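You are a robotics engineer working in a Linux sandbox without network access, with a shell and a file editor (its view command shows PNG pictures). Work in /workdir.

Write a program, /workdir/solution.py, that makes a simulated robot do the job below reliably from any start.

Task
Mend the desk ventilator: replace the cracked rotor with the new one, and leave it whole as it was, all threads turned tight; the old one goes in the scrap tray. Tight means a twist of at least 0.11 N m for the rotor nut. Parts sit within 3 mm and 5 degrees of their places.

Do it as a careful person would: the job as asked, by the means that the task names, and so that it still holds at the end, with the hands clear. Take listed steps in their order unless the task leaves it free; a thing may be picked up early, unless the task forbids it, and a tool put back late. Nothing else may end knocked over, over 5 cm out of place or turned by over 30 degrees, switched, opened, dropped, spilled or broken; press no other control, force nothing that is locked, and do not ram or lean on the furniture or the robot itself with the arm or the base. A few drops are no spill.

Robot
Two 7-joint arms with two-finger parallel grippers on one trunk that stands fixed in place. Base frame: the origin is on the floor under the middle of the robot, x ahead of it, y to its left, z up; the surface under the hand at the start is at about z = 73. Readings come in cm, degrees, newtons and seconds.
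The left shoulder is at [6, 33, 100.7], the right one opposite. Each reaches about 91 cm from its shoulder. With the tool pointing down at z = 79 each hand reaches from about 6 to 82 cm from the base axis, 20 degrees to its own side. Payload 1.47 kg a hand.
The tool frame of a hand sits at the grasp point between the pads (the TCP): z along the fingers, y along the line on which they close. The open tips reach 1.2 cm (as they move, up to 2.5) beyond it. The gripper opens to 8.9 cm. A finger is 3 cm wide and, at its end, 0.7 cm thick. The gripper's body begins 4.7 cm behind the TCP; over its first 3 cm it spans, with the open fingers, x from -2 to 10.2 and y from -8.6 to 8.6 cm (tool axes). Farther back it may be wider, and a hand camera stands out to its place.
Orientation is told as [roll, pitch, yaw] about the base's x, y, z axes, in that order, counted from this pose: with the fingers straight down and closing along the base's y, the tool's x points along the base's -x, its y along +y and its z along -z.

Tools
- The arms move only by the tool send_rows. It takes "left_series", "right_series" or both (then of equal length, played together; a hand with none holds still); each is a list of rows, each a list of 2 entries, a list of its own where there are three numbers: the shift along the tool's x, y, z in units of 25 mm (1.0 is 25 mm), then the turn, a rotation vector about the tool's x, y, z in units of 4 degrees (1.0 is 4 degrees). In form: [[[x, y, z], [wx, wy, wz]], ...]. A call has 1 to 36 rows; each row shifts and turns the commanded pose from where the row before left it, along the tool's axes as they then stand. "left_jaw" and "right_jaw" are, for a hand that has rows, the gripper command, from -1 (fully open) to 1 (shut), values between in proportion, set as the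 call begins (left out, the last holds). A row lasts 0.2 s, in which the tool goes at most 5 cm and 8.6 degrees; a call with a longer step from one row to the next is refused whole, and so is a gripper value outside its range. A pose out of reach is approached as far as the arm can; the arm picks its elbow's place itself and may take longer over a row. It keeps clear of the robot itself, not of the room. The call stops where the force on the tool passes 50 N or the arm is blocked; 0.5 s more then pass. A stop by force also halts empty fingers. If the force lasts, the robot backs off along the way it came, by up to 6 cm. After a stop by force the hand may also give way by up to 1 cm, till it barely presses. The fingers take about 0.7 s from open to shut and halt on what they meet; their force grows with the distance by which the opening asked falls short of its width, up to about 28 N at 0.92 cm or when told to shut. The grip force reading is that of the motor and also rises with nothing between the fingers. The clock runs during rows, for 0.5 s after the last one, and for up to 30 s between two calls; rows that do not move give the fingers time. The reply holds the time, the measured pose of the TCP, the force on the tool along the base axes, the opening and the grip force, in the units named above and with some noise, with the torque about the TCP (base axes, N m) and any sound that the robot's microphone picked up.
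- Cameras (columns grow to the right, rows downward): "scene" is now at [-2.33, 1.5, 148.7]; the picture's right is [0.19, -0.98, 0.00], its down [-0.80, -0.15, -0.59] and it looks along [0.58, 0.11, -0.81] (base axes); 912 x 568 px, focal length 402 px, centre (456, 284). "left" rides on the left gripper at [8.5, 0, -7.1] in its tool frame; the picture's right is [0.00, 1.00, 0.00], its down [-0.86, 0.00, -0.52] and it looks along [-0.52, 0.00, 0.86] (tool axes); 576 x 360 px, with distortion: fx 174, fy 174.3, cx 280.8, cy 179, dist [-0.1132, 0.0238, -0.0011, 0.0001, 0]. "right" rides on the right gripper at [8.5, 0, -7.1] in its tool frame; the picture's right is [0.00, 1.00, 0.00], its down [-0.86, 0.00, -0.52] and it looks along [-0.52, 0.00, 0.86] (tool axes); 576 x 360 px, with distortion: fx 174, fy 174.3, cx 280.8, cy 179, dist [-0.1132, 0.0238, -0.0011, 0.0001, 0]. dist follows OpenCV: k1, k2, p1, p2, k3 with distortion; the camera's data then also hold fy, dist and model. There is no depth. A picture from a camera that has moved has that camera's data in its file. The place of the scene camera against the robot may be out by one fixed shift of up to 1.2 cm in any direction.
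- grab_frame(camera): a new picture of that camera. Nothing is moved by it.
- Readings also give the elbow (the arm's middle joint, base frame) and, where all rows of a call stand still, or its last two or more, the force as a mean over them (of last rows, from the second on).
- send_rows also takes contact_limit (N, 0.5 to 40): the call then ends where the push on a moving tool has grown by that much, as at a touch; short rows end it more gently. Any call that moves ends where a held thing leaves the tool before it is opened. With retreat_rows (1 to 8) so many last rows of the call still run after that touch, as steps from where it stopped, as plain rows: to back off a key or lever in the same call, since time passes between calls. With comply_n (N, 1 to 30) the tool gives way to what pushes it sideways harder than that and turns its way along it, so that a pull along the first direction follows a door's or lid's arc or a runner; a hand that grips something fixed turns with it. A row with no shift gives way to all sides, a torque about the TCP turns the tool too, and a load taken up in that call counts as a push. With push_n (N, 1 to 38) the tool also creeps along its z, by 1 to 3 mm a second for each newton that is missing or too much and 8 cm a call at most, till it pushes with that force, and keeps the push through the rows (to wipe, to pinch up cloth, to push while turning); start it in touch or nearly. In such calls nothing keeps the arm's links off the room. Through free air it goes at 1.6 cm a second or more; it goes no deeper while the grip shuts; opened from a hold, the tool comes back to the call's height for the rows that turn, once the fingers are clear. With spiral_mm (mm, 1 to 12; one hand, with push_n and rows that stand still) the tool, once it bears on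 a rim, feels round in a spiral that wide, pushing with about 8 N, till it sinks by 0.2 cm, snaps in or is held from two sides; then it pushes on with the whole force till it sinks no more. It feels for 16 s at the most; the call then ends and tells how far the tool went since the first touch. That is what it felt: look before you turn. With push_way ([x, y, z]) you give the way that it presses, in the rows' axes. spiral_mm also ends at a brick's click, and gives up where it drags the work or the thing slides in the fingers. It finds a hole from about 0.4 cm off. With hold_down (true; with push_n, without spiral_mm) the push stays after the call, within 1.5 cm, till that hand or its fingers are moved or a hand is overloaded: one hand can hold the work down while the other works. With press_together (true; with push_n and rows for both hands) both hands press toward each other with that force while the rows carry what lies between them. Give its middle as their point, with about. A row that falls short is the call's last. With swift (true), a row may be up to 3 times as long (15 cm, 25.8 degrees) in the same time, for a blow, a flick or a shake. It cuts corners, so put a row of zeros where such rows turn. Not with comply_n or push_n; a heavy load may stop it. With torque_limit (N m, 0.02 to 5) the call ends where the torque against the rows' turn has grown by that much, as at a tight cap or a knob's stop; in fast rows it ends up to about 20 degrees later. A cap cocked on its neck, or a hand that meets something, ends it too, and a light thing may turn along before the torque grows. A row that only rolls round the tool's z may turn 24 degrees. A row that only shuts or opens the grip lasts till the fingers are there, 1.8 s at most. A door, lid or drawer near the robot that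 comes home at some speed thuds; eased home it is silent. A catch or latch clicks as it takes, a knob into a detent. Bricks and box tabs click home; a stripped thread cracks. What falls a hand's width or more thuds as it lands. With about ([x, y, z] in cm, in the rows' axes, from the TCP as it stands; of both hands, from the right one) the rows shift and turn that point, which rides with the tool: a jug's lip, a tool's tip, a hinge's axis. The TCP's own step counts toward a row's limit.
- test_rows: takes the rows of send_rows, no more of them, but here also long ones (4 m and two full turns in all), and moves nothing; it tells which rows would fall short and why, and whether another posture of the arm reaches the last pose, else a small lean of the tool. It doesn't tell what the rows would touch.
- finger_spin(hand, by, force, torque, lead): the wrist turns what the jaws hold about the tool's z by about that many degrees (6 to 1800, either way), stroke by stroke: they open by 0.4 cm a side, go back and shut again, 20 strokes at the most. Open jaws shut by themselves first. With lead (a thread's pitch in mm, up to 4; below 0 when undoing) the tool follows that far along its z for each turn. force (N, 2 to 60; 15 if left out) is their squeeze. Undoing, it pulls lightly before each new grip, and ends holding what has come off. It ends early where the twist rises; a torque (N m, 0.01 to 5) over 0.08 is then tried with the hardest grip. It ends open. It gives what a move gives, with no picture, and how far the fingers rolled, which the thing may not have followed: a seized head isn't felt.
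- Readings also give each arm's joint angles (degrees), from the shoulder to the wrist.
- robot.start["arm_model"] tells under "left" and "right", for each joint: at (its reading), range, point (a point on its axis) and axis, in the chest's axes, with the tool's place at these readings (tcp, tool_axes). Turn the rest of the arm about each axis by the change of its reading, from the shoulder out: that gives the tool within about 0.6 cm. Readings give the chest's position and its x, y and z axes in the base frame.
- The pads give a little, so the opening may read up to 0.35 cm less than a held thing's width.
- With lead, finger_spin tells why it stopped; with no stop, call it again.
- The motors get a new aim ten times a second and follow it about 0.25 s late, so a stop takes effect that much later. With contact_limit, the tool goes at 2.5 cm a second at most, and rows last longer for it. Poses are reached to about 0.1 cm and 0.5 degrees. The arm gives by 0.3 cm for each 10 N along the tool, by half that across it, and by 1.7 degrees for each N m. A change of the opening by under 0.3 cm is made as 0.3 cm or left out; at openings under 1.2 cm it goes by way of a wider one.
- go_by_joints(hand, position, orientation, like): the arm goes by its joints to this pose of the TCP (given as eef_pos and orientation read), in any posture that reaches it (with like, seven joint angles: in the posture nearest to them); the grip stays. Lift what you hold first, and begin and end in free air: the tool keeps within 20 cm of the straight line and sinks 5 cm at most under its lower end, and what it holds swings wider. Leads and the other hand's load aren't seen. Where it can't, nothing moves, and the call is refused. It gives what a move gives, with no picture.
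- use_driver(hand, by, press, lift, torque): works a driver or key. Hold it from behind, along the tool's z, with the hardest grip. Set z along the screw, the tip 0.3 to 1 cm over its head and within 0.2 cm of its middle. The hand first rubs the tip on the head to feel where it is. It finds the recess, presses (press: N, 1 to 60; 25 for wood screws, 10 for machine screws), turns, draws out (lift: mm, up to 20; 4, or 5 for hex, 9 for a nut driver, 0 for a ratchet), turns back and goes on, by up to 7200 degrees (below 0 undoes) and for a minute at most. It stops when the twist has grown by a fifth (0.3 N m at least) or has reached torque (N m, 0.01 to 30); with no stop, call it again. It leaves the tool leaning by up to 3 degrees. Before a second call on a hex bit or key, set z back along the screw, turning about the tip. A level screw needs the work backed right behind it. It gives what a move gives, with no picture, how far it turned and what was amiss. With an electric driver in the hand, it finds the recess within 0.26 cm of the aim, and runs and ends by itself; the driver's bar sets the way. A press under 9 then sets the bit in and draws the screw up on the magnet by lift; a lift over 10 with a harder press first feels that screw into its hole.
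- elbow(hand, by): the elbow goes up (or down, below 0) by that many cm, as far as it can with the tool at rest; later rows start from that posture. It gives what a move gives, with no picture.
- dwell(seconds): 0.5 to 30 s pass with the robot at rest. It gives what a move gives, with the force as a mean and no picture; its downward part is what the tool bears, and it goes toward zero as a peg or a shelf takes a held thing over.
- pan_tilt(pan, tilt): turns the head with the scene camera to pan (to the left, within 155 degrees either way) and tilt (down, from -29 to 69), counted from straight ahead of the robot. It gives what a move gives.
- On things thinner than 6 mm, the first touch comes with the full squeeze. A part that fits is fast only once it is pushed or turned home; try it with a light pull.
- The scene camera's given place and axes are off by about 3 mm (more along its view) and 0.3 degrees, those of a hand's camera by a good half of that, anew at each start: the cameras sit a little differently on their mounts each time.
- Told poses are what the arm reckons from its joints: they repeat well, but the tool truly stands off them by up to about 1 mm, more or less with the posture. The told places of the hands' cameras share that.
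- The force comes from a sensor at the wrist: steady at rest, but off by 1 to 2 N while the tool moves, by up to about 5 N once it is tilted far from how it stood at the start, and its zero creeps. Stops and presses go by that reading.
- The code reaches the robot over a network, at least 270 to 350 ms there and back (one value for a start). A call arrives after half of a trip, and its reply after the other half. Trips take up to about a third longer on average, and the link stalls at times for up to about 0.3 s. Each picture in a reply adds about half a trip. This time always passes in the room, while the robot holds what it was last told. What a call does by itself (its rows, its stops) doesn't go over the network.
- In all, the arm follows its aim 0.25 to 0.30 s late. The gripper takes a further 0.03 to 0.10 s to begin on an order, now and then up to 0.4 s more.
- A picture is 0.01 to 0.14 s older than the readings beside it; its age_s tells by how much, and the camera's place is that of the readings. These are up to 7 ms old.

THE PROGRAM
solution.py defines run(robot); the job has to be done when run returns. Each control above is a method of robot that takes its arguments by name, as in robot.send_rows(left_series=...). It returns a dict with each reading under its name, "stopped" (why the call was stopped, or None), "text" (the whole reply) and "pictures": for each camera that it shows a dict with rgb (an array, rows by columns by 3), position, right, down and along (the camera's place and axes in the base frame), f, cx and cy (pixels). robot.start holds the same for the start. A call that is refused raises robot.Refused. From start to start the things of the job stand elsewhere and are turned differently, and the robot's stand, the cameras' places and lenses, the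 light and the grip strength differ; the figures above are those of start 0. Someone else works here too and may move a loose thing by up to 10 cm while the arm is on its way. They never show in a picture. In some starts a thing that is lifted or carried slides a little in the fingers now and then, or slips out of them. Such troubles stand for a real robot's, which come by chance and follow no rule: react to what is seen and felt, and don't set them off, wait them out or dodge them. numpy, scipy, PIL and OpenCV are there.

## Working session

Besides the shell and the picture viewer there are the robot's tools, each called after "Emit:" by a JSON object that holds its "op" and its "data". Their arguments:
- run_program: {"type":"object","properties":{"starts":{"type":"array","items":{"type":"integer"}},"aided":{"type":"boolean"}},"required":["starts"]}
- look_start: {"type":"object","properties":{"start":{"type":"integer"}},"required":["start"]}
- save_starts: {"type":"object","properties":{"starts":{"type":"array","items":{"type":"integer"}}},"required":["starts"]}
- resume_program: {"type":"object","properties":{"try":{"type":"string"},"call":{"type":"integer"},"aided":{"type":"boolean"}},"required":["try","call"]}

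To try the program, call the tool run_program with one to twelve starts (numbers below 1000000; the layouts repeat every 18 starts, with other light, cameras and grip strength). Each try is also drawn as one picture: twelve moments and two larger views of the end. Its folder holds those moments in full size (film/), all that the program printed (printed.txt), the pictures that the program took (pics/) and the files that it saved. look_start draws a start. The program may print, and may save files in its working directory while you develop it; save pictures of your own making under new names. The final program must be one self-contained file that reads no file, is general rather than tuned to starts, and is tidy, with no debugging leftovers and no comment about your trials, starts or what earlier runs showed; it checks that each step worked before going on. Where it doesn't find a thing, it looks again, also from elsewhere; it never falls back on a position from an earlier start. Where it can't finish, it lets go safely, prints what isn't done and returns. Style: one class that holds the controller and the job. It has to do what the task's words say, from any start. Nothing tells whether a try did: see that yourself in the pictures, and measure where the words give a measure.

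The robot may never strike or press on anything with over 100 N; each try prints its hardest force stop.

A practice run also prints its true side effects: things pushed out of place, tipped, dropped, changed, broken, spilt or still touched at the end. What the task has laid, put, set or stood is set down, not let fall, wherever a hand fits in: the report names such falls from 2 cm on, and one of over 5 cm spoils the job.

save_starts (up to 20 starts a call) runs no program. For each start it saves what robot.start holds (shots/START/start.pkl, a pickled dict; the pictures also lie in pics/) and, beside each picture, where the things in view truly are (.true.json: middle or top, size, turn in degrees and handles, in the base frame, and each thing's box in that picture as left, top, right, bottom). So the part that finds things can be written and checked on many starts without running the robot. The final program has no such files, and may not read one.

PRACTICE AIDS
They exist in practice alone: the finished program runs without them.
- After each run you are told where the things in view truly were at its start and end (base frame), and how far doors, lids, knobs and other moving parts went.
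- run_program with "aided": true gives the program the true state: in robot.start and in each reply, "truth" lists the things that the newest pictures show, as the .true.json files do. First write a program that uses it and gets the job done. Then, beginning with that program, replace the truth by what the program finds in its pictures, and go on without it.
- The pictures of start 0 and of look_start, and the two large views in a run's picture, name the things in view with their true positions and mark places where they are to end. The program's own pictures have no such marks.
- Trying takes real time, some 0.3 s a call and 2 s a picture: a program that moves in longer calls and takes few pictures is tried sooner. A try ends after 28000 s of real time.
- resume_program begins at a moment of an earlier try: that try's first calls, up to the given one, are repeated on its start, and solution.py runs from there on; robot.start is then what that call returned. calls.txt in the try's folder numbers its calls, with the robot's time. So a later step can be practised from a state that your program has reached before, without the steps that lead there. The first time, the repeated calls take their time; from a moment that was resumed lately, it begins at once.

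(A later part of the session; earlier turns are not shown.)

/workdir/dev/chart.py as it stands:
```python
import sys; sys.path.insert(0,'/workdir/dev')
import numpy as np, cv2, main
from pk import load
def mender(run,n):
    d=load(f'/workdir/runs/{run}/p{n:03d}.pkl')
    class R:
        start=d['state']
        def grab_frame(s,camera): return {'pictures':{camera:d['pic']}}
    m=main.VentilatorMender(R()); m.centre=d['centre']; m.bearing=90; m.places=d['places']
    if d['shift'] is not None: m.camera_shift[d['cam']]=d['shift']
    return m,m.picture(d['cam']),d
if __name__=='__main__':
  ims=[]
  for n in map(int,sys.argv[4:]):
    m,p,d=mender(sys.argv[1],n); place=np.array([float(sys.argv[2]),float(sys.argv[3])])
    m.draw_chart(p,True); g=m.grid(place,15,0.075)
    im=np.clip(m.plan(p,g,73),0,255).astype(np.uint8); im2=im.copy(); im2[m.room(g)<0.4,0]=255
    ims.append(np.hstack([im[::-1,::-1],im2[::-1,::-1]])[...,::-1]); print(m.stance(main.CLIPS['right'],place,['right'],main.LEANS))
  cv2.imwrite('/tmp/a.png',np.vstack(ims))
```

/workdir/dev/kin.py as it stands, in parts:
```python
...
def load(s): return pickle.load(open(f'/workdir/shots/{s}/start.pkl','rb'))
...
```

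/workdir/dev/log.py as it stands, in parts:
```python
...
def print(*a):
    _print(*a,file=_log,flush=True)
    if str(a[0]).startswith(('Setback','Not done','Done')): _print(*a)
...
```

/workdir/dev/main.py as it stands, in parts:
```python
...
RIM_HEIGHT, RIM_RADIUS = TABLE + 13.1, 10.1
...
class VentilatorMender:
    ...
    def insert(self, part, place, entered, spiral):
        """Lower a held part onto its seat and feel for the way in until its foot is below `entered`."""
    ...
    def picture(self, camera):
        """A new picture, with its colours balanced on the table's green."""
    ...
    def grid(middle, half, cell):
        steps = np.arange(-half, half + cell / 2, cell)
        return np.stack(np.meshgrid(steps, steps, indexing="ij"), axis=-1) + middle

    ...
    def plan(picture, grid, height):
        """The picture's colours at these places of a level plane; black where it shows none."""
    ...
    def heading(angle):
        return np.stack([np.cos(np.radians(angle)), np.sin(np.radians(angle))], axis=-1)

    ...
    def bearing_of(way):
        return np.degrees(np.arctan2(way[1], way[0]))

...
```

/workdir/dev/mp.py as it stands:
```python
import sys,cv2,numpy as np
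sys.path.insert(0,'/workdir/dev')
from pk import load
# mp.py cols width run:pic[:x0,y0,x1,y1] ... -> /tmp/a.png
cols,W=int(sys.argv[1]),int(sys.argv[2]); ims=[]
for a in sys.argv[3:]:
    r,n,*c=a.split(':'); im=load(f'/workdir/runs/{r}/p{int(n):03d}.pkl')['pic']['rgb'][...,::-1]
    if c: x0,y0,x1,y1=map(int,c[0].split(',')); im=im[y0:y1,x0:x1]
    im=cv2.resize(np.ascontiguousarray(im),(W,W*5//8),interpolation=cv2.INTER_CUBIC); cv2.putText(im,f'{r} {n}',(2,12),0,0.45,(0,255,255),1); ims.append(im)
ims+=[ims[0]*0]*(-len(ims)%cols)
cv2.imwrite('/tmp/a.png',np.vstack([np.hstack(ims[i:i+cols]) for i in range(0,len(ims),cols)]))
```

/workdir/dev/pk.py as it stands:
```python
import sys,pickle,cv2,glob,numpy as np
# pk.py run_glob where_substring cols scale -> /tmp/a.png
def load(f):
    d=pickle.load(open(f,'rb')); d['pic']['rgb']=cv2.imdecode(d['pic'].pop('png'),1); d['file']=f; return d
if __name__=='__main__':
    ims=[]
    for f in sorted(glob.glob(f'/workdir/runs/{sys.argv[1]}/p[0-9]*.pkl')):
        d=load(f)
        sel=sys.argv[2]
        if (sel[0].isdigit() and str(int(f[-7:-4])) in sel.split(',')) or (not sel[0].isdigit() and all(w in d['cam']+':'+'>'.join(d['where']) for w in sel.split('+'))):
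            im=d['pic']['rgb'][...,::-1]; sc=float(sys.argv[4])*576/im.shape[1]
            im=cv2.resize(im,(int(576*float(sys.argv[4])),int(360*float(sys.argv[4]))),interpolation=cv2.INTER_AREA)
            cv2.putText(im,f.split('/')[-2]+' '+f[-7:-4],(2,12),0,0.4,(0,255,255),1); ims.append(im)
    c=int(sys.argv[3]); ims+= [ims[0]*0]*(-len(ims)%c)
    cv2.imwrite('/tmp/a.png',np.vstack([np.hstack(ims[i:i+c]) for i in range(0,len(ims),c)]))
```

Emit:
{"op": "run_program", "data": {"starts": [28,29,30,31,32,33,36,37,38,39,40,41]}}

```text
start 28: the program ran to its end; ended at 1436 s after 486 calls; force stops 0; side effects: none; picture: runs/053_start28/film.png
truly, at the start (base frame, cm): new rotor middle [43.1, 22.5, 74.4], turned -81.0 degrees; front guard middle [59.0, -2.0, 87.9], turned -90.0 degrees; rotor nut middle [59.0, -2.0, 86.0], turned -90.0 degrees; guard clip middle [59.0, 8.8, 87.2], turned -90.0 degrees; guard clip middle [59.0, -12.8, 87.2], turned -90.0 degrees; cracked rotor middle [59.0, -2.6, 83.6], turned -90.0 degrees; scrap top [73.5, 25.2, 73.4], turned -104.0 degrees; herring can middle [53.7, -26.4, 77.8], turned -56.0 degrees; desk ventilator middle [59.0, -2.0, 80.1], turned -90.0 degrees; tomato paste can middle [53.7, -34.7, 77.8], turned -73.0 degrees; tomato paste can middle [62.0, -26.3, 77.8], turned -100.0 degrees; tomato paste can middle [62.0, -34.7, 77.8], turned -88.0 degrees
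truly, at the end (base frame, cm): new rotor middle [59.4, -2.5, 83.6], turned -53.0 degrees; front guard middle [58.9, -1.9, 87.9], turned -91.0 degrees; rotor nut middle [59.0, -2.0, 86.1], turned -24.0 degrees; guard clip middle [59.1, 8.8, 87.2], turned -90.0 degrees; guard clip middle [58.9, -12.8, 87.2], turned -90.0 degrees; cracked rotor middle [73.9, 24.5, 74.8], turned -63.0 degrees; scrap top [73.5, 25.2, 73.4], turned -104.0 degrees; tomato paste can middle [53.7, -34.7, 77.8], turned -73.0 degrees; herring can middle [53.7, -26.4, 77.8], turned -56.0 degrees; tomato paste can middle [62.0, -34.7, 77.8], turned -88.0 degrees; divider middle [64.0, -42.7, 78.2], turned -90.0 degrees; divider middle [64.0, -45.5, 78.2], turned -90.0 degrees; divider middle [64.0, -48.3, 78.2], turned -90.0 degrees; tomato paste can middle [62.0, -26.3, 77.8], turned -100.0 degrees; divider block middle [64.0, -45.5, 74.2], turned 0.0 degrees; card tray middle [62.0, -30.5, 74.7], turned -90.0 degrees
Setback in 'unscrew the nut': the nut is not in the fingers
Done.

start 29: the program ran to its end; ended at 1364 s after 484 calls; force stops 0; side effects: none; picture: runs/053_start29/film.png
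truly, at the start (base frame, cm): new rotor middle [48.0, 29.6, 74.4], turned 60.0 degrees; front guard middle [59.0, -2.0, 87.9], turned -90.0 degrees; rotor nut middle [59.0, -2.0, 86.0], turned -90.0 degrees; guard clip middle [59.0, 8.8, 87.2], turned -90.0 degrees; guard clip middle [59.0, -12.8, 87.2], turned -90.0 degrees; cracked rotor middle [59.0, -2.6, 83.6], turned -90.0 degrees; scrap top [74.7, 25.0, 73.4], turned -105.0 degrees; herring can middle [53.7, -26.3, 77.8], turned -56.0 degrees; desk ventilator middle [59.0, -2.0, 80.1], turned -90.0 degrees; tomato paste can middle [53.7, -34.6, 77.8], turned -73.0 degrees; tomato paste can middle [62.0, -26.3, 77.8], turned -100.0 degrees; tomato paste can middle [62.0, -34.6, 77.8], turned -88.0 degrees
truly, at the end (base frame, cm): new rotor middle [58.1, -1.7, 83.6], turned 116.0 degrees; front guard middle [58.3, -2.2, 87.9], turned -91.0 degrees; rotor nut middle [58.4, -2.2, 86.0], turned -93.0 degrees; guard clip middle [59.3, 8.5, 87.2], turned -90.0 degrees; guard clip middle [57.5, -13.0, 87.2], turned -91.0 degrees; cracked rotor middle [74.8, 24.3, 74.8], turned -64.0 degrees; scrap top [74.7, 25.0, 73.4], turned -105.0 degrees; tomato paste can middle [53.7, -34.6, 77.8], turned -73.0 degrees; herring can middle [53.7, -26.3, 77.8], turned -56.0 degrees; tomato paste can middle [62.0, -34.6, 77.8], turned -88.0 degrees; divider middle [64.0, -42.7, 78.2], turned -90.0 degrees; divider middle [64.0, -45.5, 78.2], turned -90.0 degrees; divider middle [64.0, -48.3, 78.2], turned -90.0 degrees; tomato paste can middle [62.0, -26.3, 77.8], turned -100.0 degrees; divider block middle [64.0, -45.5, 74.2], turned 0.0 degrees; card tray middle [62.0, -30.5, 74.7], turned -90.0 degrees
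Setback in 'fit the guard': the guard does not go onto its seat
Setback in 'fit the right clip': the ventilator's rim is not in sight
Setback in 'fit the right clip': the ventilator's rim is not in sight
Setback in 'fit the right clip': the ventilator's rim is not in sight
Setback in 'fit the right clip': the ventilator's rim is not in sight
Setback in 'fit the right clip': the ventilator's rim is not in sight
Setback in 'fit the right clip': the ventilator's rim is not in sight
Done.

start 30: the program ran to its end; ended at 1262 s after 415 calls; force stops 0; side effects: none; picture: runs/053_start30/film.png
truly, at the start (base frame, cm): new rotor middle [42.3, 27.2, 74.4], turned 111.0 degrees; front guard middle [59.0, -2.0, 87.9], turned -90.0 degrees; rotor nut middle [59.0, -2.0, 86.0], turned -90.0 degrees; guard clip middle [59.0, 8.8, 87.2], turned -90.0 degrees; guard clip middle [59.0, -12.8, 87.2], turned -90.0 degrees; cracked rotor middle [59.0, -2.6, 83.6], turned -90.0 degrees; scrap top [80.4, 21.9, 73.4], turned -92.0 degrees; herring can middle [53.7, -26.3, 77.8], turned -56.0 degrees; desk ventilator middle [59.0, -2.0, 80.1], turned -90.0 degrees; tomato paste can middle [53.7, -34.6, 77.8], turned -73.0 degrees; tomato paste can middle [62.0, -26.3, 77.8], turned -100.0 degrees
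truly, at the end (base frame, cm): new rotor middle [58.3, -2.0, 83.6], turned 170.0 degrees; front guard middle [58.9, -2.0, 87.9], turned -92.0 degrees; rotor nut middle [58.9, -2.0, 86.0], turned -50.0 degrees; guard clip middle [59.3, 8.8, 87.2], turned -90.0 degrees; guard clip middle [58.6, -12.8, 87.2], turned -58.0 degrees; cracked rotor middle [80.6, 21.3, 74.8], turned -66.0 degrees; scrap top [80.4, 21.9, 73.4], turned -92.0 degrees; tomato paste can middle [53.7, -34.6, 77.8], turned -73.0 degrees; herring can middle [53.7, -26.3, 77.8], turned -56.0 degrees; tomato paste can middle [62.0, -34.6, 77.8], turned -88.0 degrees; divider middle [64.0, -42.7, 78.2], turned -90.0 degrees; divider middle [64.0, -45.5, 78.2], turned -90.0 degrees; divider middle [64.0, -48.3, 78.2], turned -90.0 degrees; tomato paste can middle [62.0, -26.3, 77.8], turned -100.0 degrees; divider block middle [64.0, -45.5, 74.2], turned 0.0 degrees; card tray middle [62.0, -30.5, 74.7], turned -90.0 degrees
Setback in 'unscrew the nut': the nut is not in the fingers
Setback in 'fit the right clip': the right clip is not in the fingers
Done.

start 31: the program ran to its end; ended at 1131 s after 361 calls; force stops 0; side effects: none; picture: runs/053_start31/film.png
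truly, at the start (base frame, cm): new rotor middle [57.9, 25.9, 74.4], turned -1.0 degrees; front guard middle [59.0, 3.0, 87.9], turned -90.0 degrees; rotor nut middle [59.0, 3.0, 86.0], turned -90.0 degrees; guard clip middle [59.0, 13.8, 87.2], turned -90.0 degrees; guard clip middle [59.0, -7.8, 87.2], turned -90.0 degrees; cracked rotor middle [59.0, 2.4, 83.6], turned -90.0 degrees; scrap top [76.5, 28.3, 73.4], turned -87.0 degrees; herring can middle [53.7, -21.3, 77.8], turned -56.0 degrees; tomato paste can middle [53.7, -29.6, 77.8], turned -73.0 degrees; tomato paste can middle [62.0, -21.3, 77.8], turned -100.0 degrees; desk ventilator middle [59.0, 3.0, 80.1], turned -90.0 degrees; tomato paste can middle [62.0, -29.6, 77.8], turned -88.0 degrees; card tray middle [62.0, -25.5, 74.7], turned -90.0 degrees
truly, at the end (base frame, cm): new rotor middle [59.4, 3.1, 83.6], turned -2.0 degrees; front guard middle [58.6, 3.1, 87.9], turned -89.0 degrees; rotor nut middle [58.8, 3.1, 86.0], turned -40.0 degrees; guard clip middle [58.8, 13.9, 87.2], turned -59.0 degrees; guard clip middle [58.7, -7.7, 87.2], turned -89.0 degrees; cracked rotor middle [76.8, 27.7, 74.8], turned -64.0 degrees; scrap top [76.5, 28.3, 73.4], turned -87.0 degrees; tomato paste can middle [53.7, -29.6, 77.8], turned -73.0 degrees; divider middle [64.0, -40.5, 78.2], turned -90.0 degrees; divider middle [64.0, -43.3, 78.2], turned -90.0 degrees; divider middle [64.0, -37.7, 78.2], turned -90.0 degrees; tomato paste can middle [62.0, -29.6, 77.8], turned -88.0 degrees; herring can middle [53.7, -21.3, 77.8], turned -56.0 degrees; desk ventilator middle [58.8, 3.1, 80.1], turned -90.0 degrees; divider block middle [64.0, -40.5, 74.2], turned 0.0 degrees; tomato paste can middle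 [62.0, -21.3, 77.8], turned -100.0 degrees
Setback in 'screw the nut on tight': the nut is not in the fingers
Done.

start 32: the program ran to its end; ended at 1108 s after 334 calls; force stops 0; side effects: none; picture: runs/053_start32/film.png
truly, at the start (base frame, cm): new rotor middle [53.9, 22.8, 74.4], turned -104.0 degrees; front guard middle [64.0, -2.0, 87.9], turned -90.0 degrees; rotor nut middle [64.0, -2.0, 86.0], turned -90.0 degrees; guard clip middle [64.0, 8.8, 87.2], turned -90.0 degrees; guard clip middle [64.0, -12.8, 87.2], turned -90.0 degrees; cracked rotor middle [64.0, -2.6, 83.6], turned -90.0 degrees; scrap top [81.3, 22.6, 73.4], turned -84.0 degrees; herring can middle [58.7, -26.4, 77.8], turned -56.0 degrees
truly, at the end (base frame, cm): new rotor middle [64.1, -2.2, 83.6], turned -61.0 degrees; front guard middle [63.6, -1.6, 87.9], turned -90.0 degrees; rotor nut middle [63.8, -1.6, 86.1], turned -106.0 degrees; guard clip middle [63.9, 9.2, 87.2], turned -90.0 degrees; guard clip middle [63.6, -12.4, 87.2], turned -89.0 degrees; cracked rotor middle [81.6, 22.2, 74.8], turned -66.0 degrees; scrap top [81.3, 22.6, 73.4], turned -84.0 degrees; tomato paste can middle [58.7, -34.7, 77.8], turned -73.0 degrees; herring can middle [58.7, -26.4, 77.8], turned -56.0 degrees; tomato paste can middle [67.0, -34.7, 77.8], turned -88.0 degrees; divider middle [69.0, -42.7, 78.2], turned -90.0 degrees; divider middle [69.0, -45.5, 78.2], turned -90.0 degrees; divider middle [69.0, -48.3, 78.2], turned -90.0 degrees; tomato paste can middle [67.0, -26.3, 77.8], turned -100.0 degrees; divider block middle [69.0, -45.5, 74.2], turned 0.0 degrees; card tray middle [67.0, -30.5, 74.7], turned -90.0 degrees
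Done.

start 33: the program ran to its end; ended at 1108 s after 338 calls; force stops 0; side effects: none; picture: runs/053_start33/film.png
truly, at the start (base frame, cm): new rotor middle [44.1, 31.6, 74.4], turned 14.0 degrees; front guard middle [64.0, 3.0, 87.9], turned -90.0 degrees; rotor nut middle [64.0, 3.0, 86.0], turned -90.0 degrees; guard clip middle [64.0, 13.8, 87.2], turned -90.0 degrees; guard clip middle [64.0, -7.8, 87.2], turned -90.0 degrees; cracked rotor middle [64.0, 2.4, 83.6], turned -90.0 degrees; scrap top [88.3, 21.0, 73.4], turned -106.0 degrees; herring can middle [58.7, -21.3, 77.8], turned -56.0 degrees; tomato paste can middle [58.7, -29.6, 77.8], turned -73.0 degrees; tomato paste can middle [67.0, -21.3, 77.8], turned -100.0 degrees; desk ventilator middle [64.0, 3.0, 80.1], turned -90.0 degrees
truly, at the end (base frame, cm): new rotor middle [64.2, 3.6, 83.6], turned 74.0 degrees; front guard middle [64.0, 3.0, 87.9], turned -89.0 degrees; rotor nut middle [64.0, 3.0, 86.0], turned -87.0 degrees; guard clip middle [63.8, 13.8, 87.2], turned -90.0 degrees; guard clip middle [64.1, -7.8, 87.2], turned -89.0 degrees; cracked rotor middle [88.7, 20.2, 74.8], turned -70.0 degrees; scrap top [88.3, 21.0, 73.4], turned -106.0 degrees; tomato paste can middle [58.7, -29.6, 77.8], turned -73.0 degrees; herring can middle [58.7, -21.3, 77.8], turned -56.0 degrees; divider middle [69.0, -43.3, 78.2], turned -90.0 degrees; divider middle [69.0, -40.5, 78.2], turned -90.0 degrees; tomato paste can middle [67.0, -29.6, 77.8], turned -88.0 degrees; divider middle [69.0, -37.7, 78.2], turned -90.0 degrees; desk ventilator middle [64.0, 3.0, 80.1], turned -89.0 degrees; divider block middle [69.0, -40.5, 74.2], turned 0.0 degrees; tomato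 paste can middle [67.0, -21.3, 77.8], turned -100.0 degrees
Done.

start 36: the program ran to its end; ended at 1138 s after 342 calls; force stops 0; side effects: none; picture: runs/053_start36/film.png
truly, at the start (base frame, cm): new rotor middle [38.2, 9.9, 74.4], turned 17.0 degrees; front guard middle [59.0, -2.0, 87.9], turned -90.0 degrees; rotor nut middle [59.0, -2.0, 86.0], turned -90.0 degrees; guard clip middle [59.0, 8.8, 87.2], turned -90.0 degrees; guard clip middle [59.0, -12.8, 87.2], turned -90.0 degrees; cracked rotor middle [59.0, -2.6, 83.6], turned -90.0 degrees; scrap top [71.0, 25.2, 73.4], turned -70.0 degrees; herring can middle [53.7, -26.4, 77.8], turned -56.0 degrees; desk ventilator middle [59.0, -2.0, 80.1], turned -90.0 degrees; tomato paste can middle [53.7, -34.7, 77.8], turned -73.0 degrees
truly, at the end (base frame, cm): new rotor middle [59.2, -2.1, 83.6], turned 10.0 degrees; front guard middle [58.6, -2.1, 87.9], turned -88.0 degrees; rotor nut middle [58.6, -2.1, 86.0], turned -139.0 degrees; guard clip middle [60.0, 8.6, 87.2], turned -120.0 degrees; guard clip middle [57.3, -12.9, 87.2], turned -89.0 degrees; cracked rotor middle [71.4, 24.6, 74.8], turned -63.0 degrees; scrap top [71.0, 25.2, 73.4], turned -70.0 degrees; tomato paste can middle [53.7, -34.7, 77.8], turned -73.0 degrees; herring can middle [53.7, -26.4, 77.8], turned -56.0 degrees; tomato paste can middle [62.0, -34.7, 77.8], turned -88.0 degrees; divider middle [64.0, -42.7, 78.2], turned -90.0 degrees; divider middle [64.0, -45.5, 78.2], turned -90.0 degrees; divider middle [64.0, -48.3, 78.2], turned -90.0 degrees; tomato paste can middle [62.0, -26.3, 77.8], turned -100.0 degrees; divider block middle [64.0, -45.5, 74.2], turned 0.0 degrees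; card tray middle [62.0, -30.5, 74.7], turned -90.0 degrees
Done.

start 37: the program ran to its end; ended at 1343 s after 454 calls; force stops 0; side effects: none; picture: runs/053_start37/film.png
truly, at the start (base frame, cm): new rotor middle [37.4, 9.7, 74.4], turned -137.0 degrees; front guard middle [59.0, -2.0, 87.9], turned -90.0 degrees; rotor nut middle [59.0, -2.0, 86.0], turned -90.0 degrees; guard clip middle [59.0, 8.8, 87.2], turned -90.0 degrees; guard clip middle [59.0, -12.8, 87.2], turned -90.0 degrees; cracked rotor middle [59.0, -2.6, 83.6], turned -90.0 degrees; scrap top [69.0, 25.3, 73.4], turned -92.0 degrees; herring can middle [53.7, -26.3, 77.8], turned -56.0 degrees; desk ventilator middle [59.0, -2.0, 80.1], turned -90.0 degrees; scrap tray middle [69.0, 25.3, 74.4], turned -92.0 degrees; tomato paste can middle [53.7, -34.6, 77.8], turned -73.0 degrees; tomato paste can middle [62.0, -26.3, 77.8], turned -100.0 degrees
truly, at the end (base frame, cm): new rotor middle [58.4, -2.3, 83.6], turned -138.0 degrees; front guard middle [58.8, -1.8, 87.9], turned -88.0 degrees; rotor nut middle [58.9, -1.9, 86.0], turned -45.0 degrees; guard clip middle [59.1, 8.9, 87.2], turned -105.0 degrees; guard clip middle [58.8, -12.7, 87.2], turned -80.0 degrees; cracked rotor middle [69.3, 24.8, 74.8], turned -63.0 degrees; scrap top [69.0, 25.3, 73.4], turned -92.0 degrees; tomato paste can middle [53.7, -34.6, 77.8], turned -73.0 degrees; herring can middle [53.7, -26.3, 77.8], turned -56.0 degrees; tomato paste can middle [62.0, -34.6, 77.8], turned -88.0 degrees; divider middle [64.0, -42.7, 78.2], turned -90.0 degrees; divider middle [64.0, -45.5, 78.2], turned -90.0 degrees; divider middle [64.0, -48.3, 78.2], turned -90.0 degrees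; tomato paste can middle [62.0, -26.3, 77.8], turned -100.0 degrees; divider block middle [64.0, -45.5, 74.2], turned 0.0 degrees; card tray middle [62.0, -30.5, 74.7], turned -90.0 degrees
Setback in 'take the right clip off': the right clip is not in the fingers
Done.

start 38: the program ran to its end; ended at 1150 s after 359 calls; force stops 0; side effects: none; picture: runs/053_start38/film.png
truly, at the start (base frame, cm): new rotor middle [48.3, 21.4, 74.4], turned 82.0 degrees; front guard middle [59.0, -2.0, 87.9], turned -90.0 degrees; rotor nut middle [59.0, -2.0, 86.0], turned -90.0 degrees; guard clip middle [59.0, 8.8, 87.2], turned -90.0 degrees; guard clip middle [59.0, -12.8, 87.2], turned -90.0 degrees; cracked rotor middle [59.0, -2.6, 83.6], turned -90.0 degrees; scrap top [71.6, 23.5, 73.4], turned -79.0 degrees; herring can middle [53.7, -26.3, 77.8], turned -56.0 degrees; desk ventilator middle [59.0, -2.0, 80.1], turned -90.0 degrees; tomato paste can middle [62.0, -26.3, 77.8], turned -100.0 degrees; tomato paste can middle [53.7, -34.6, 77.8], turned -73.0 degrees; tomato paste can middle [62.0, -34.6, 77.8], turned -88.0 degrees; card tray middle [62.0, -30.5, 74.7], turned -90.0 degrees; herring can middle [70.3, -26.3, 77.8], turned -140.0 degrees; herring can middle [70.3, -34.6, 77.8], turned -139.0 degrees; scrap tray middle [71.6, 23.5, 74.4], turned -79.0 degrees
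truly, at the end (base frame, cm): new rotor middle [58.3, -1.5, 83.6], turned 139.0 degrees; front guard middle [58.7, -1.9, 87.9], turned -91.0 degrees; rotor nut middle [58.8, -1.9, 86.0], turned -93.0 degrees; guard clip middle [59.4, 8.9, 87.2], turned -90.0 degrees; guard clip middle [58.1, -12.7, 87.2], turned -89.0 degrees; cracked rotor middle [72.1, 22.8, 74.8], turned -65.0 degrees; scrap top [71.6, 23.5, 73.4], turned -79.0 degrees; tomato paste can middle [53.7, -34.6, 77.8], turned -73.0 degrees; herring can middle [53.7, -26.3, 77.8], turned -56.0 degrees; tomato paste can middle [62.0, -34.6, 77.8], turned -88.0 degrees; divider middle [64.0, -42.7, 78.2], turned -90.0 degrees; divider middle [64.0, -45.5, 78.2], turned -90.0 degrees; divider middle [64.0, -48.3, 78.2], turned -90.0 degrees; tomato paste can middle [62.0, -26.3, 77.8], turned -100.0 degrees; divider block middle [64.0, -45.5, 74.2], turned 0.0 degrees; card tray middle [62.0, -30.5, 74.7], turned -90.0 degrees
Setback in 'fit the new rotor': the new rotor is not in the fingers
Done.

start 39: the program ran to its end; ended at 1040 s after 332 calls; force stops 0; side effects: none; picture: runs/053_start39/film.png
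truly, at the start (base frame, cm): new rotor middle [52.4, 27.3, 74.4], turned 64.0 degrees; front guard middle [59.0, -2.0, 87.9], turned -90.0 degrees; rotor nut middle [59.0, -2.0, 86.0], turned -90.0 degrees; guard clip middle [59.0, 8.8, 87.2], turned -90.0 degrees; guard clip middle [59.0, -12.8, 87.2], turned -90.0 degrees; cracked rotor middle [59.0, -2.6, 83.6], turned -90.0 degrees; scrap top [79.3, 20.8, 73.4], turned -90.0 degrees; herring can middle [53.7, -26.3, 77.8], turned -56.0 degrees; desk ventilator middle [59.0, -2.0, 80.1], turned -90.0 degrees; tomato paste can middle [53.7, -34.6, 77.8], turned -73.0 degrees; tomato paste can middle [62.0, -26.3, 77.8], turned -100.0 degrees; tomato paste can middle [62.0, -34.6, 77.8], turned -88.0 degrees
truly, at the end (base frame, cm): new rotor middle [58.5, -1.5, 83.6], turned 123.0 degrees; front guard middle [58.8, -1.9, 87.9], turned -89.0 degrees; rotor nut middle [58.9, -2.0, 86.1], turned -85.0 degrees; guard clip middle [59.0, 8.8, 87.2], turned -89.0 degrees; guard clip middle [58.8, -12.8, 87.2], turned -89.0 degrees; cracked rotor middle [79.2, 20.1, 74.8], turned -67.0 degrees; scrap top [79.3, 20.8, 73.4], turned -90.0 degrees; tomato paste can middle [53.7, -34.6, 77.8], turned -73.0 degrees; herring can middle [53.7, -26.3, 77.8], turned -56.0 degrees; tomato paste can middle [62.0, -34.6, 77.8], turned -88.0 degrees; divider middle [64.0, -42.7, 78.2], turned -90.0 degrees; divider middle [64.0, -45.5, 78.2], turned -90.0 degrees; divider middle [64.0, -48.3, 78.2], turned -90.0 degrees; tomato paste can middle [62.0, -26.3, 77.8], turned -100.0 degrees; divider block middle [64.0, -45.5, 74.2], turned 0.0 degrees; card tray middle [62.0, -30.5, 74.7], turned -90.0 degrees
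Done.

start 40: the program ran to its end; ended at 1076 s after 334 calls; force stops 0; side effects: none; picture: runs/053_start40/film.png
truly, at the start (base frame, cm): new rotor middle [49.2, 34.8, 74.4], turned -109.0 degrees; front guard middle [59.0, 3.0, 87.9], turned -90.0 degrees; rotor nut middle [59.0, 3.0, 86.0], turned -90.0 degrees; guard clip middle [59.0, 13.8, 87.2], turned -90.0 degrees; guard clip middle [59.0, -7.8, 87.2], turned -90.0 degrees; cracked rotor middle [59.0, 2.4, 83.6], turned -90.0 degrees; scrap top [75.0, 29.5, 73.4], turned -77.0 degrees; herring can middle [53.7, -21.3, 77.8], turned -56.0 degrees; tomato paste can middle [53.7, -29.6, 77.8], turned -73.0 degrees
truly, at the end (base frame, cm): new rotor middle [59.2, 2.5, 83.6], turned -51.0 degrees; front guard middle [58.7, 3.0, 87.9], turned -89.0 degrees; rotor nut middle [58.8, 3.0, 86.0], turned -91.0 degrees; guard clip middle [59.2, 13.8, 87.2], turned -90.0 degrees; guard clip middle [58.5, -7.8, 87.2], turned -90.0 degrees; cracked rotor middle [75.6, 28.8, 74.8], turned -63.0 degrees; scrap top [75.0, 29.5, 73.4], turned -77.0 degrees; tomato paste can middle [53.7, -29.6, 77.8], turned -73.0 degrees; divider middle [64.0, -43.3, 78.2], turned -90.0 degrees; divider middle [64.0, -40.5, 78.2], turned -90.0 degrees; divider middle [64.0, -37.7, 78.2], turned -90.0 degrees; tomato paste can middle [62.0, -29.6, 77.8], turned -88.0 degrees; herring can middle [53.7, -21.3, 77.8], turned -56.0 degrees; desk ventilator middle [58.8, 3.0, 80.1], turned -92.0 degrees; divider block middle [64.0, -40.5, 74.2], turned 0.0 degrees; tomato paste can middle [62.0, -21.3, 77.8], turned -100.0 degrees
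Done.

start 41: the program ran to its end; ended at 1134 s after 480 calls; force stops 0; side effects: none; picture: runs/053_start41/film.png
truly, at the start (base frame, cm): new rotor middle [45.0, 24.8, 74.4], turned 135.0 degrees; front guard middle [59.0, -2.0, 87.9], turned -90.0 degrees; rotor nut middle [59.0, -2.0, 86.0], turned -90.0 degrees; guard clip middle [59.0, 8.8, 87.2], turned -90.0 degrees; guard clip middle [59.0, -12.8, 87.2], turned -90.0 degrees; cracked rotor middle [59.0, -2.6, 83.6], turned -90.0 degrees; scrap top [70.4, 24.4, 73.4], turned -96.0 degrees; herring can middle [53.7, -26.4, 77.8], turned -56.0 degrees; desk ventilator middle [59.0, -2.0, 80.1], turned -90.0 degrees; tomato paste can middle [53.7, -34.7, 77.8], turned -73.0 degrees; tomato paste can middle [62.0, -26.3, 77.8], turned -100.0 degrees; tomato paste can middle [62.0, -34.7, 77.8], turned -88.0 degrees
truly, at the end (base frame, cm): new rotor middle [45.0, 24.8, 74.4], turned 135.0 degrees; front guard middle [33.5, -9.9, 75.4], turned -119.0 degrees; rotor nut middle [38.1, 11.4, 74.0], turned -86.0 degrees; guard clip middle [37.9, 4.0, 74.0], turned -105.0 degrees; guard clip middle [40.2, -22.5, 74.0], turned -134.0 degrees; cracked rotor middle [58.9, -2.6, 83.6], turned -89.0 degrees; scrap top [70.4, 24.4, 73.4], turned -96.0 degrees; tomato paste can middle [53.7, -34.7, 77.8], turned -73.0 degrees; herring can middle [53.7, -26.4, 77.8], turned -56.0 degrees; tomato paste can middle [62.0, -34.7, 77.8], turned -88.0 degrees; divider middle [64.0, -42.7, 78.2], turned -90.0 degrees; divider middle [64.0, -45.5, 78.2], turned -90.0 degrees; divider middle [64.0, -48.3, 78.2], turned -90.0 degrees; tomato paste can middle [62.0, -26.3, 77.8], turned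 -100.0 degrees; divider block middle [64.0, -45.5, 74.2], turned 0.0 degrees; card tray middle [62.0, -30.5, 74.7], turned -90.0 degrees
Setback in 'put the old rotor in the scrap tray': the old rotor is nowhere to be seen
Setback in 'put the old rotor in the scrap tray': the old rotor is nowhere to be seen
Setback in 'put the old rotor in the scrap tray': the old rotor is nowhere to be seen
Setback in 'put the old rotor in the scrap tray': the old rotor is nowhere to be seen
Setback in 'put the old rotor in the scrap tray': the old rotor is nowhere to be seen
Setback in 'put the old rotor in the scrap tray': the old rotor is nowhere to be seen
Setback in 'put the old rotor in the scrap tray': the old rotor is nowhere to be seen
Setback in 'put the old rotor in the scrap tray': the old rotor is nowhere to be seen
Not done: put the old rotor in the scrap tray; fit the new rotor; screw the nut on tight; fit the guard; fit the left clip; fit the right clip
```

```bash
cd /workdir && grep "PIC.*scrap_old_rotor>survey" runs/053_start41/log.txt | head -2; grep -B12 -m1 "rim is not" runs/053_start29/log.txt | grep PIC; grep "PIC.*survey" runs/053_start29/log.txt | awk '{printf $3" "}'; A=$(grep "PIC.*scrap_old_rotor>survey" runs/053_start41/log.txt | head -1 | awk '{print $3}'); B=$(grep -B12 -m1 "rim is not" runs/053_start29/log.txt | grep PIC | tail -3| awk '{printf "053_start29:"$3" "}'); python3 dev/mp.py 2 640 053_start41:$A $B
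```

```text
#143 PIC 19 left scrap_old_rotor>survey>measure
#193 PIC 38 left scrap_old_rotor>survey>measure
#333 PIC 52 left fit_clip>survey>measure
#336 PIC 53 left fit_clip>survey>measure
#339 PIC 54 left fit_clip>survey>measure
#342 PIC 55 left fit_clip>survey>measure
2 3 9 12 15 18 20 24 28 29 33 34 39 43 45 46 47 52 53 54 55 56 57 58 59 60 61 62 63 64 65 66 67 68 69 70 71 72 73 74 75 76 77 78 79 80 81 82 
```

View /tmp/a.png

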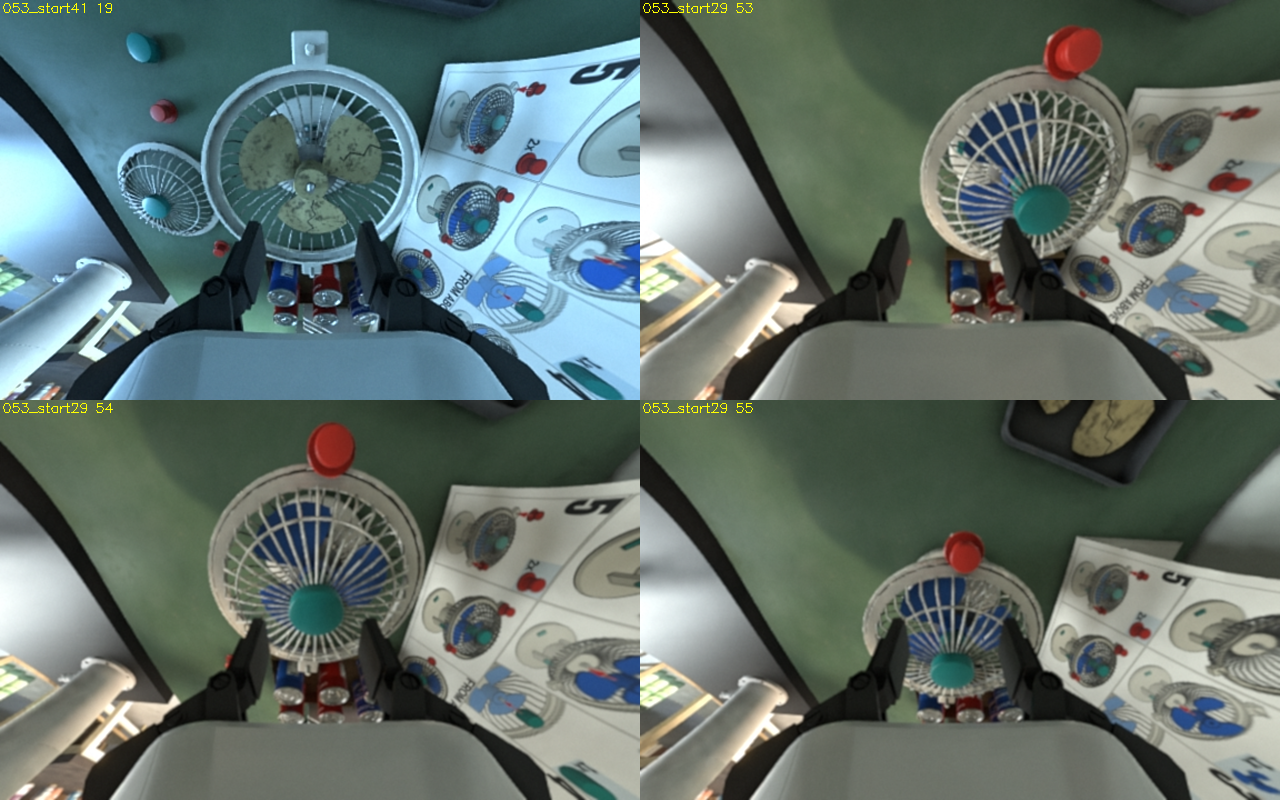

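```bash
cd /workdir && cat > /tmp/t.py <<'EOF'
import sys; sys.path.insert(0,'/workdir/dev')
from chart import *
import glob, pickle
from scipy import ndimage
from scipy.optimize import least_squares
from main import *
def rim(self,picture,guess):
    ways = self.heading(self.bearing_of(-picture["down"]) + np.arange(-110, 111, 2))
    middles = self.grid(guess, 11.0, 0.25).reshape(-1, 1, 2)
    inner, outer = (self.plan(picture, middles + (RIM_RADIUS + beyond) * ways[::2], RIM_HEIGHT).min(axis=-1) for beyond in (-0.2, 0.35))
    step = np.clip(np.log((inner + 8) / (outer + 8)), -0.6, 0.6).mean(axis=1)
    middle = middles[step.argmax(), 0]; out=[middle,round(float(step.max()),2)]
    radii = RIM_RADIUS + np.arange(-0.8, 0.8, 0.02)
    for _ in range(2):
        white = self.plan(picture, middle + radii[:, None, None] * ways, RIM_HEIGHT).min(axis=-1)
        slope = ndimage.gaussian_filter(white, (6, 0.7), order=(1, 0), mode="nearest")
        edge = radii[20:-20][slope[20:-20].argmin(axis=0)]
        fit = least_squares(lambda circle: ways @ circle[:2] + circle[2] - edge, [0, 0, RIM_RADIUS],loss="cauchy", f_scale=0.05)
        middle = middle + fit.x[:2]
    return out+[middle.round(2),fit.x[2].round(2),np.mean(abs(fit.fun) < 0.1).round(2)]
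for n in (45,47,52,53,54,55,56,57,58):
    m,p,d=mender('053_start29',n); print(n,d['state']['left_eef_pos'],rim(m,p,np.array(d['state']['left_eef_pos'][:2])))
print('table colour per start and camera: log r/g, b/g, g')
for run in sorted(glob.glob('runs/0[345]3_*')+glob.glob('runs/047_*')):
    run=run.split('/')[1]; o=[]
    for n in (1,2,6):
        d=load(f'runs/{run}/p{n:03d}.pkl'); m,p,_=mender(run,n); raw=dict(p,rgb=np.float32(d['pic']['rgb']))
        c=load(f'runs/{run}/p006.pkl')['centre']
        g=m.grid(c+(-19,-10),5,0.5); f=lambda p:(lambda v:np.median(v[v.any(axis=1)],axis=0))(m.plan(p,g,73).reshape(-1,3))
        a,b=f(raw),f(p); o.append('%s %5.2f %5.2f %3d > %5.2f %5.2f %3d'%(d['cam'][0],np.log(a[0]/a[1]),np.log(a[2]/a[1]),a[1],np.log(b[0]/b[1]),np.log(b[2]/b[1]),b[1]))
    print(run[9:].rjust(2),' | '.join(o))
EOF
python3 /tmp/t.py
```

```text
45 [58.31, -2.24, 94.51] [array([47.56,  1.26]), 0.27, array([47.43,  1.22]), np.float64(10.18), np.float64(0.36)]
47 [58.2, -2.24, 94.47] [array([58.45, -2.49]), 0.27, array([58.33, -2.23]), np.float64(9.79), np.float64(0.93)]
52 [58.31, -2.25, 94.27] [array([47.56,  1.25]), 0.31, array([47.54,  1.29]), np.float64(10.13), np.float64(0.31)]
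53 [51.44, -2.32, 94.38] [array([58.44, -2.57]), 0.33, array([58.1 , -2.23]), np.float64(9.81), np.float64(0.72)]
54 [58.09, -2.24, 94.48] [array([47.59,  1.26]), 0.28, array([47.33,  1.01]), np.float64(10.27), np.float64(0.35)]
55 [58.39, 4.83, 94.39] [array([47.39,  8.33]), 0.25, array([47.46,  8.27]), np.float64(10.1), np.float64(0.28)]
56 [58.29, -2.22, 94.42] [array([47.54,  1.28]), 0.27, array([47.43,  1.27]), np.float64(10.25), np.float64(0.33)]
57 [51.38, -2.27, 94.3] [array([58.38, -2.52]), 0.35, array([58.11, -2.21]), np.float64(9.8), np.float64(0.73)]
58 [58.15, -2.24, 94.36] [array([47.65,  1.26]), 0.28, array([47.43,  1.38]), np.float64(10.13), np.float64(0.35)]
table colour per start and camera: log r/g, b/g, g
18 s -0.33 -0.16  75 > -0.24 -0.21  80 | l -0.18 -0.15 102 > -0.18 -0.19  98 | r -0.25 -0.10  91 > -0.23 -0.22  82
19 s -0.22 -0.21  85 > -0.24 -0.21  78 | l -0.16 -0.14  87 > -0.17 -0.16  85 | r -0.16 -0.12  89 > -0.19 -0.17  88
20 s -0.24 -0.25  65 > -0.25 -0.22  77 | l -0.26 -0.15  84 > -0.19 -0.22  86 | r -0.31 -0.18  71 > -0.23 -0.21  78
21 s -0.21 -0.22  74 > -0.25 -0.23  85 | l -0.14 -0.21  98 > -0.18 -0.23 105 | r -0.25 -0.18  87 > -0.22 -0.23  89
22 s -0.26 -0.21  63 > -0.26 -0.21  73 | l -0.22 -0.14  78 > -0.19 -0.21  83 | r -0.14 -0.17  80 > -0.22 -0.20  80
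23 s -0.24 -0.22  74 > -0.22 -0.23  76 | l -0.17 -0.24  89 > -0.19 -0.24  88 | l -0.16 -0.24  79 > -0.17 -0.22  90
24 s -0.19 -0.24  84 > -0.24 -0.23  72 | l -0.21 -0.19  98 > -0.14 -0.29 110 | r -0.18 -0.19  91 > -0.23 -0.21  67
25 s -0.28 -0.25  63 > -0.27 -0.22  71 | l -0.22 -0.20  80 > -0.22 -0.21  84 | r -0.27 -0.16  86 > -0.24 -0.20  76
26 s -0.26 -0.22  76 > -0.26 -0.20  76 | l -0.22 -0.15  85 > -0.19 -0.18  85 | r -0.19 -0.14  87 > -0.23 -0.20  86
27 s -0.29 -0.20  65 > -0.26 -0.22  77 | l -0.19 -0.15  78 > -0.16 -0.20  88 | r -0.25 -0.21  73 > -0.23 -0.21  78
34 s -0.27 -0.19  67 > -0.24 -0.22  75 | l -0.21 -0.16  88 > -0.15 -0.21 108 | l -0.22 -0.16  82 > -0.15 -0.21 110
35 s -0.22 -0.20  74 > -0.25 -0.22  75 | l -0.20 -0.15  91 > -0.19 -0.21  82 | r -0.13 -0.16  89 > -0.19 -0.20  83
 7 l -0.20 -0.13  80 > -0.16 -0.17  71 | l -0.24 -0.14  73 > -0.19 -0.18  71 | l -0.32 -0.18  78 > -0.23 -0.22  74
 0 s -0.20 -0.18  80 > -0.24 -0.21  74 | l -0.21 -0.12  76 > -0.14 -0.18 102 | l -0.21 -0.12  75 > -0.12 -0.19 101
 1 s -0.33 -0.16  66 > -0.24 -0.21  79 | l -0.26 -0.09  75 > -0.16 -0.15  93 | r -0.24 -0.08  91 > -0.21 -0.20  89
10 s -0.24 -0.24  81 > -0.27 -0.20  72 | l -0.18 -0.21  94 > -0.16 -0.22  86 | r -0.17 -0.27  88 > -0.22 -0.20  79
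11 s -0.34 -0.14  62 > -0.23 -0.22  79 | l -0.22 -0.12  79 > -0.17 -0.20  88 | l -0.21 -0.12  81 > -0.16 -0.19  86
13 s -0.23 -0.21  76 > -0.25 -0.21  69 | l -0.20 -0.18 121 > -0.19 -0.23  81 | r -0.20 -0.16 105 > -0.22 -0.23  75
14 s -0.26 -0.21  60 > -0.26 -0.22  74 | l -0.26 -0.10  82 > -0.20 -0.21  85 | l -0.25 -0.10  76 > -0.18 -0.20  85
15 s -0.27 -0.21  66 > -0.27 -0.19  69 | l -0.24 -0.16  67 > -0.20 -0.21  81 | r -0.24 -0.18  66 > -0.24 -0.20  76
 2 s -0.23 -0.26  66 > -0.23 -0.23  78 | l -0.20 -0.18  71 > -0.15 -0.23  84 | l -0.19 -0.18  76 > -0.16 -0.23  85
 3 s -0.20 -0.24  69 > -0.20 -0.22  80 | l -0.14 -0.20  98 > -0.17 -0.23  92 | r -0.20 -0.20  80 > -0.24 -0.23  74
 4 s -0.29 -0.18  61 > -0.27 -0.20  69 | l -0.26 -0.12  70 > -0.20 -0.20  86 | r -0.18 -0.15  74 > -0.23 -0.21  83
 5 s -0.18 -0.31  57 > -0.29 -0.19  68 | l -0.16 -0.24  71 > -0.18 -0.23  83 | r -0.22 -0.13  62 > -0.22 -0.21  76
 8 s -0.23 -0.19  72 > -0.23 -0.23  76 | l -0.22 -0.17  80 > -0.16 -0.24 107 | r -0.21 -0.17  88 > -0.23 -0.22  77
28 s -0.33 -0.17  67 > -0.26 -0.22  71 | l -0.19 -0.21  82 > -0.19 -0.21  94 | r -0.18 -0.18  79 > -0.21 -0.21  79
29 s -0.20 -0.30  88 > -0.23 -0.21  77 | l -0.18 -0.28 104 > -0.18 -0.26 103 | l -0.17 -0.27 117 > -0.18 -0.25 103
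30 s -0.25 -0.21  74 > -0.23 -0.22  75 | l -0.17 -0.19  80 > -0.13 -0.21  91 | r -0.16 -0.17  82 > -0.22 -0.21  79
31 s -0.21 -0.27  74 > -0.23 -0.21  74 | l -0.14 -0.22  85 > -0.16 -0.21  81 | r -0.23 -0.24  74 > -0.23 -0.23  78
32 s -0.28 -0.18  89 > -0.23 -0.22  76 | l -0.21 -0.15  95 > -0.17 -0.21  88 | r -0.26 -0.14  88 > -0.24 -0.22  78
33 s -0.25 -0.23  66 > -0.29 -0.23  62 | l -0.18 -0.22  88 > -0.19 -0.24  85 | r -0.24 -0.18  80 > -0.23 -0.24  77
36 s -0.25 -0.22  91 > -0.25 -0.22  74 | l -0.13 -0.22 106 > -0.16 -0.20 102 | r -0.24 -0.18  87 > -0.23 -0.21  77
37 s -0.22 -0.20  74 > -0.24 -0.22  74 | l -0.15 -0.20 100 > -0.15 -0.20 106 | r -0.20 -0.13  90 > -0.22 -0.21  77
38 s -0.30 -0.21  67 > -0.27 -0.21  72 | l -0.29 -0.06  91 > -0.18 -0.23  96 | r -0.23 -0.12  94 > -0.23 -0.21  81
39 s -0.20 -0.21  70 > -0.23 -0.21  75 | l -0.14 -0.22  70 > -0.18 -0.19  80 | r -0.16 -0.18  89 > -0.22 -0.21  78
40 s -0.16 -0.28  73 > -0.24 -0.20  67 | l -0.16 -0.28  95 > -0.17 -0.28 107 | r -0.19 -0.24  80 > -0.22 -0.20  73
41 s -0.24 -0.19  69 > -0.21 -0.20  78 | l -0.52  0.06 110 > -0.35 -0.11  59 | r -0.20 -0.10  88 > -0.21 -0.17  85
```

Emit:
{"op": "save_starts", "data": {"starts": [500,501,502,503,504,505,506,507,508,509,510,511,512,513,514,515,516,517,518,519]}}

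```text
shots/500: start.pkl, pics/000_scene.true.json, pics/000_right.true.json, pics/000_left.true.json
shots/501: start.pkl, pics/000_scene.true.json, pics/000_right.true.json, pics/000_left.true.json
shots/502: start.pkl, pics/000_scene.true.json, pics/000_right.true.json, pics/000_left.true.json
shots/503: start.pkl, pics/000_scene.true.json, pics/000_right.true.json, pics/000_left.true.json
shots/504: start.pkl, pics/000_scene.true.json, pics/000_right.true.json, pics/000_left.true.json
shots/505: start.pkl, pics/000_scene.true.json, pics/000_right.true.json, pics/000_left.true.json
shots/506: start.pkl, pics/000_scene.true.json, pics/000_right.true.json, pics/000_left.true.json
shots/507: start.pkl, pics/000_scene.true.json, pics/000_right.true.json, pics/000_left.true.json
shots/508: start.pkl, pics/000_scene.true.json, pics/000_right.true.json, pics/000_left.true.json
shots/509: start.pkl, pics/000_scene.true.json, pics/000_right.true.json, pics/000_left.true.json
shots/510: start.pkl, pics/000_scene.true.json, pics/000_right.true.json, pics/000_left.true.json
shots/511: start.pkl, pics/000_scene.true.json, pics/000_right.true.json, pics/000_left.true.json
shots/512: start.pkl, pics/000_scene.true.json, pics/000_right.true.json, pics/000_left.true.json
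shots/513: start.pkl, pics/000_scene.true.json, pics/000_right.true.json, pics/000_left.true.json
shots/514: start.pkl, pics/000_scene.true.json, pics/000_right.true.json, pics/000_left.true.json
shots/515: start.pkl, pics/000_scene.true.json, pics/000_right.true.json, pics/000_left.true.json
shots/516: start.pkl, pics/000_scene.true.json, pics/000_right.true.json, pics/000_left.true.json
shots/517: start.pkl, pics/000_scene.true.json, pics/000_right.true.json, pics/000_left.true.json
shots/518: start.pkl, pics/000_scene.true.json, pics/000_right.true.json, pics/000_left.true.json
shots/519: start.pkl, pics/000_scene.true.json, pics/000_right.true.json, pics/000_left.true.json
```

```bash
cd /workdir; ls shots | wc -l; cat dev/bench.py | head -60; nproc
```

```text
38
import sys,glob,pickle,cv2,numpy as np,importlib.util
sys.path.insert(0,'/workdir/dev')
from pk import load
def mod(f='/workdir/dev/main.py'):
    sp=importlib.util.spec_from_file_location('m',f); m=importlib.util.module_from_spec(sp); sp.loader.exec_module(m); return m
M=mod(); V=M.VentilatorMender
class Fake:
    Refused=Exception
    def __init__(s,d): s.start=d['state']; s.d=d
    def grab_frame(s,camera): return dict(s.start,pictures={camera:s.d['pic']})
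def prog(d,cls=None,shift=False):
    v=(cls or V)(Fake(d))
    if shift and d.get('shift') is not None: v.camera_shift[d['cam']]=d['shift']
    return v,v.picture(d['cam'])
def pics(sel,runs='02[4-6]*'):
    for f in sorted(glob.glob(f'/workdir/runs/{runs}/p[0-9]*.pkl')):
        d=pickle.load(open(f,'rb'))
        tag=d['cam']+':'+'>'.join(d['where'])
        if any(all((w[1:] not in tag) if w[0]=='!' else (w in tag) for w in alt.split('+')) for alt in sel.split('|')):
            d['pic']['rgb']=cv2.imdecode(d['pic'].pop('png'),1); d['file']=f; d['run']=f.split('/')[-2]; d['n']=int(f[-7:-4]); d['tag']=tag
            yield d
def true(d,name,near=None):
    out=[]
    for t in d['truth'] or []:
        if t['name']==name:
            c=np.array(t.get('centre') or t['top'],float)
            if name.endswith('rotor'): c[:2]-=0.6*V.heading(t['yaw'])
            out.append((c,t))
    if not out: return None,None
    return min(out,key=lambda o:0 if near is None else np.linalg.norm(o[0][:2]-np.array(near)[:2]))
def show(ims,cols,f='/tmp/a.png'):
    ims=[np.clip(i,0,255).astype(np.uint8) for i in ims]
    ims=[np.dstack([i]*3) if i.ndim==2 else i for i in ims]
    ims+=[ims[0]*0]*(-len(ims)%cols)
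    cv2.imwrite(f,np.vstack([np.hstack(ims[i:i+cols]) for i in range(0,len(ims),cols)])[...,::-1])
2
```

```bash
cd /workdir && cat > /tmp/t.py <<'EOF'
import glob,pickle,cv2,numpy as np
ims=[]
for s in range(500,520):
    d=pickle.load(open(f'shots/{s}/start.pkl','rb'))
    for c in ('scene','left','right'):
        im=cv2.resize(d['pictures'][c]['rgb'][...,::-1],(160,100),interpolation=cv2.INTER_AREA); cv2.putText(im,f'{s}{c[0]}',(2,10),0,0.35,(0,255,255),1); ims.append(im)
ims+=[ims[0]*0]*3
cv2.imwrite('/tmp/a.png',np.vstack([np.hstack(ims[i:i+9]) for i in range(0,63,9)]))
import sys; sys.path.insert(0,'dev')
from pk import load
for run in ('053_start41','053_start29'):
  print(run)
  for n in range(1,22):
    d=load(f'runs/{run}/p{n:03d}.pkl')
    if d['cam']=='left': a=np.median(d['pic']['rgb'][315:355,200:380].reshape(-1,3),axis=0); print(n,a,end='; ')
EOF
python3 /tmp/t.py
```

```text
053_start41
2 [ 93. 133. 156.]; 3 [ 93. 133. 156.]; 4 [145. 193. 223.]; 5 [ 92. 132. 155.]; 8 [ 95. 135. 159.]; 9 [ 89. 128. 151.]; 11 [ 95. 135. 158.]; 14 [ 87. 125. 147.]; 15 [ 95. 136. 160.]; 17 [ 89. 128. 150.]; 19 [ 91. 131. 153.]; 21 [121. 171. 202.]; 053_start29
2 [102. 107.  98.]; 3 [104. 109. 100.]; 4 [153. 151. 141.]; 5 [153. 151. 139.]; 6 [115. 120. 110.]; 9 [103. 108.  98.]; 10 [113. 118. 109.]; 12 [118. 124. 113.]; 15 [100. 105.  96.]; 16 [115. 120. 110.]; 18 [111. 117. 107.]; 20 [113. 119. 109.]; 
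```

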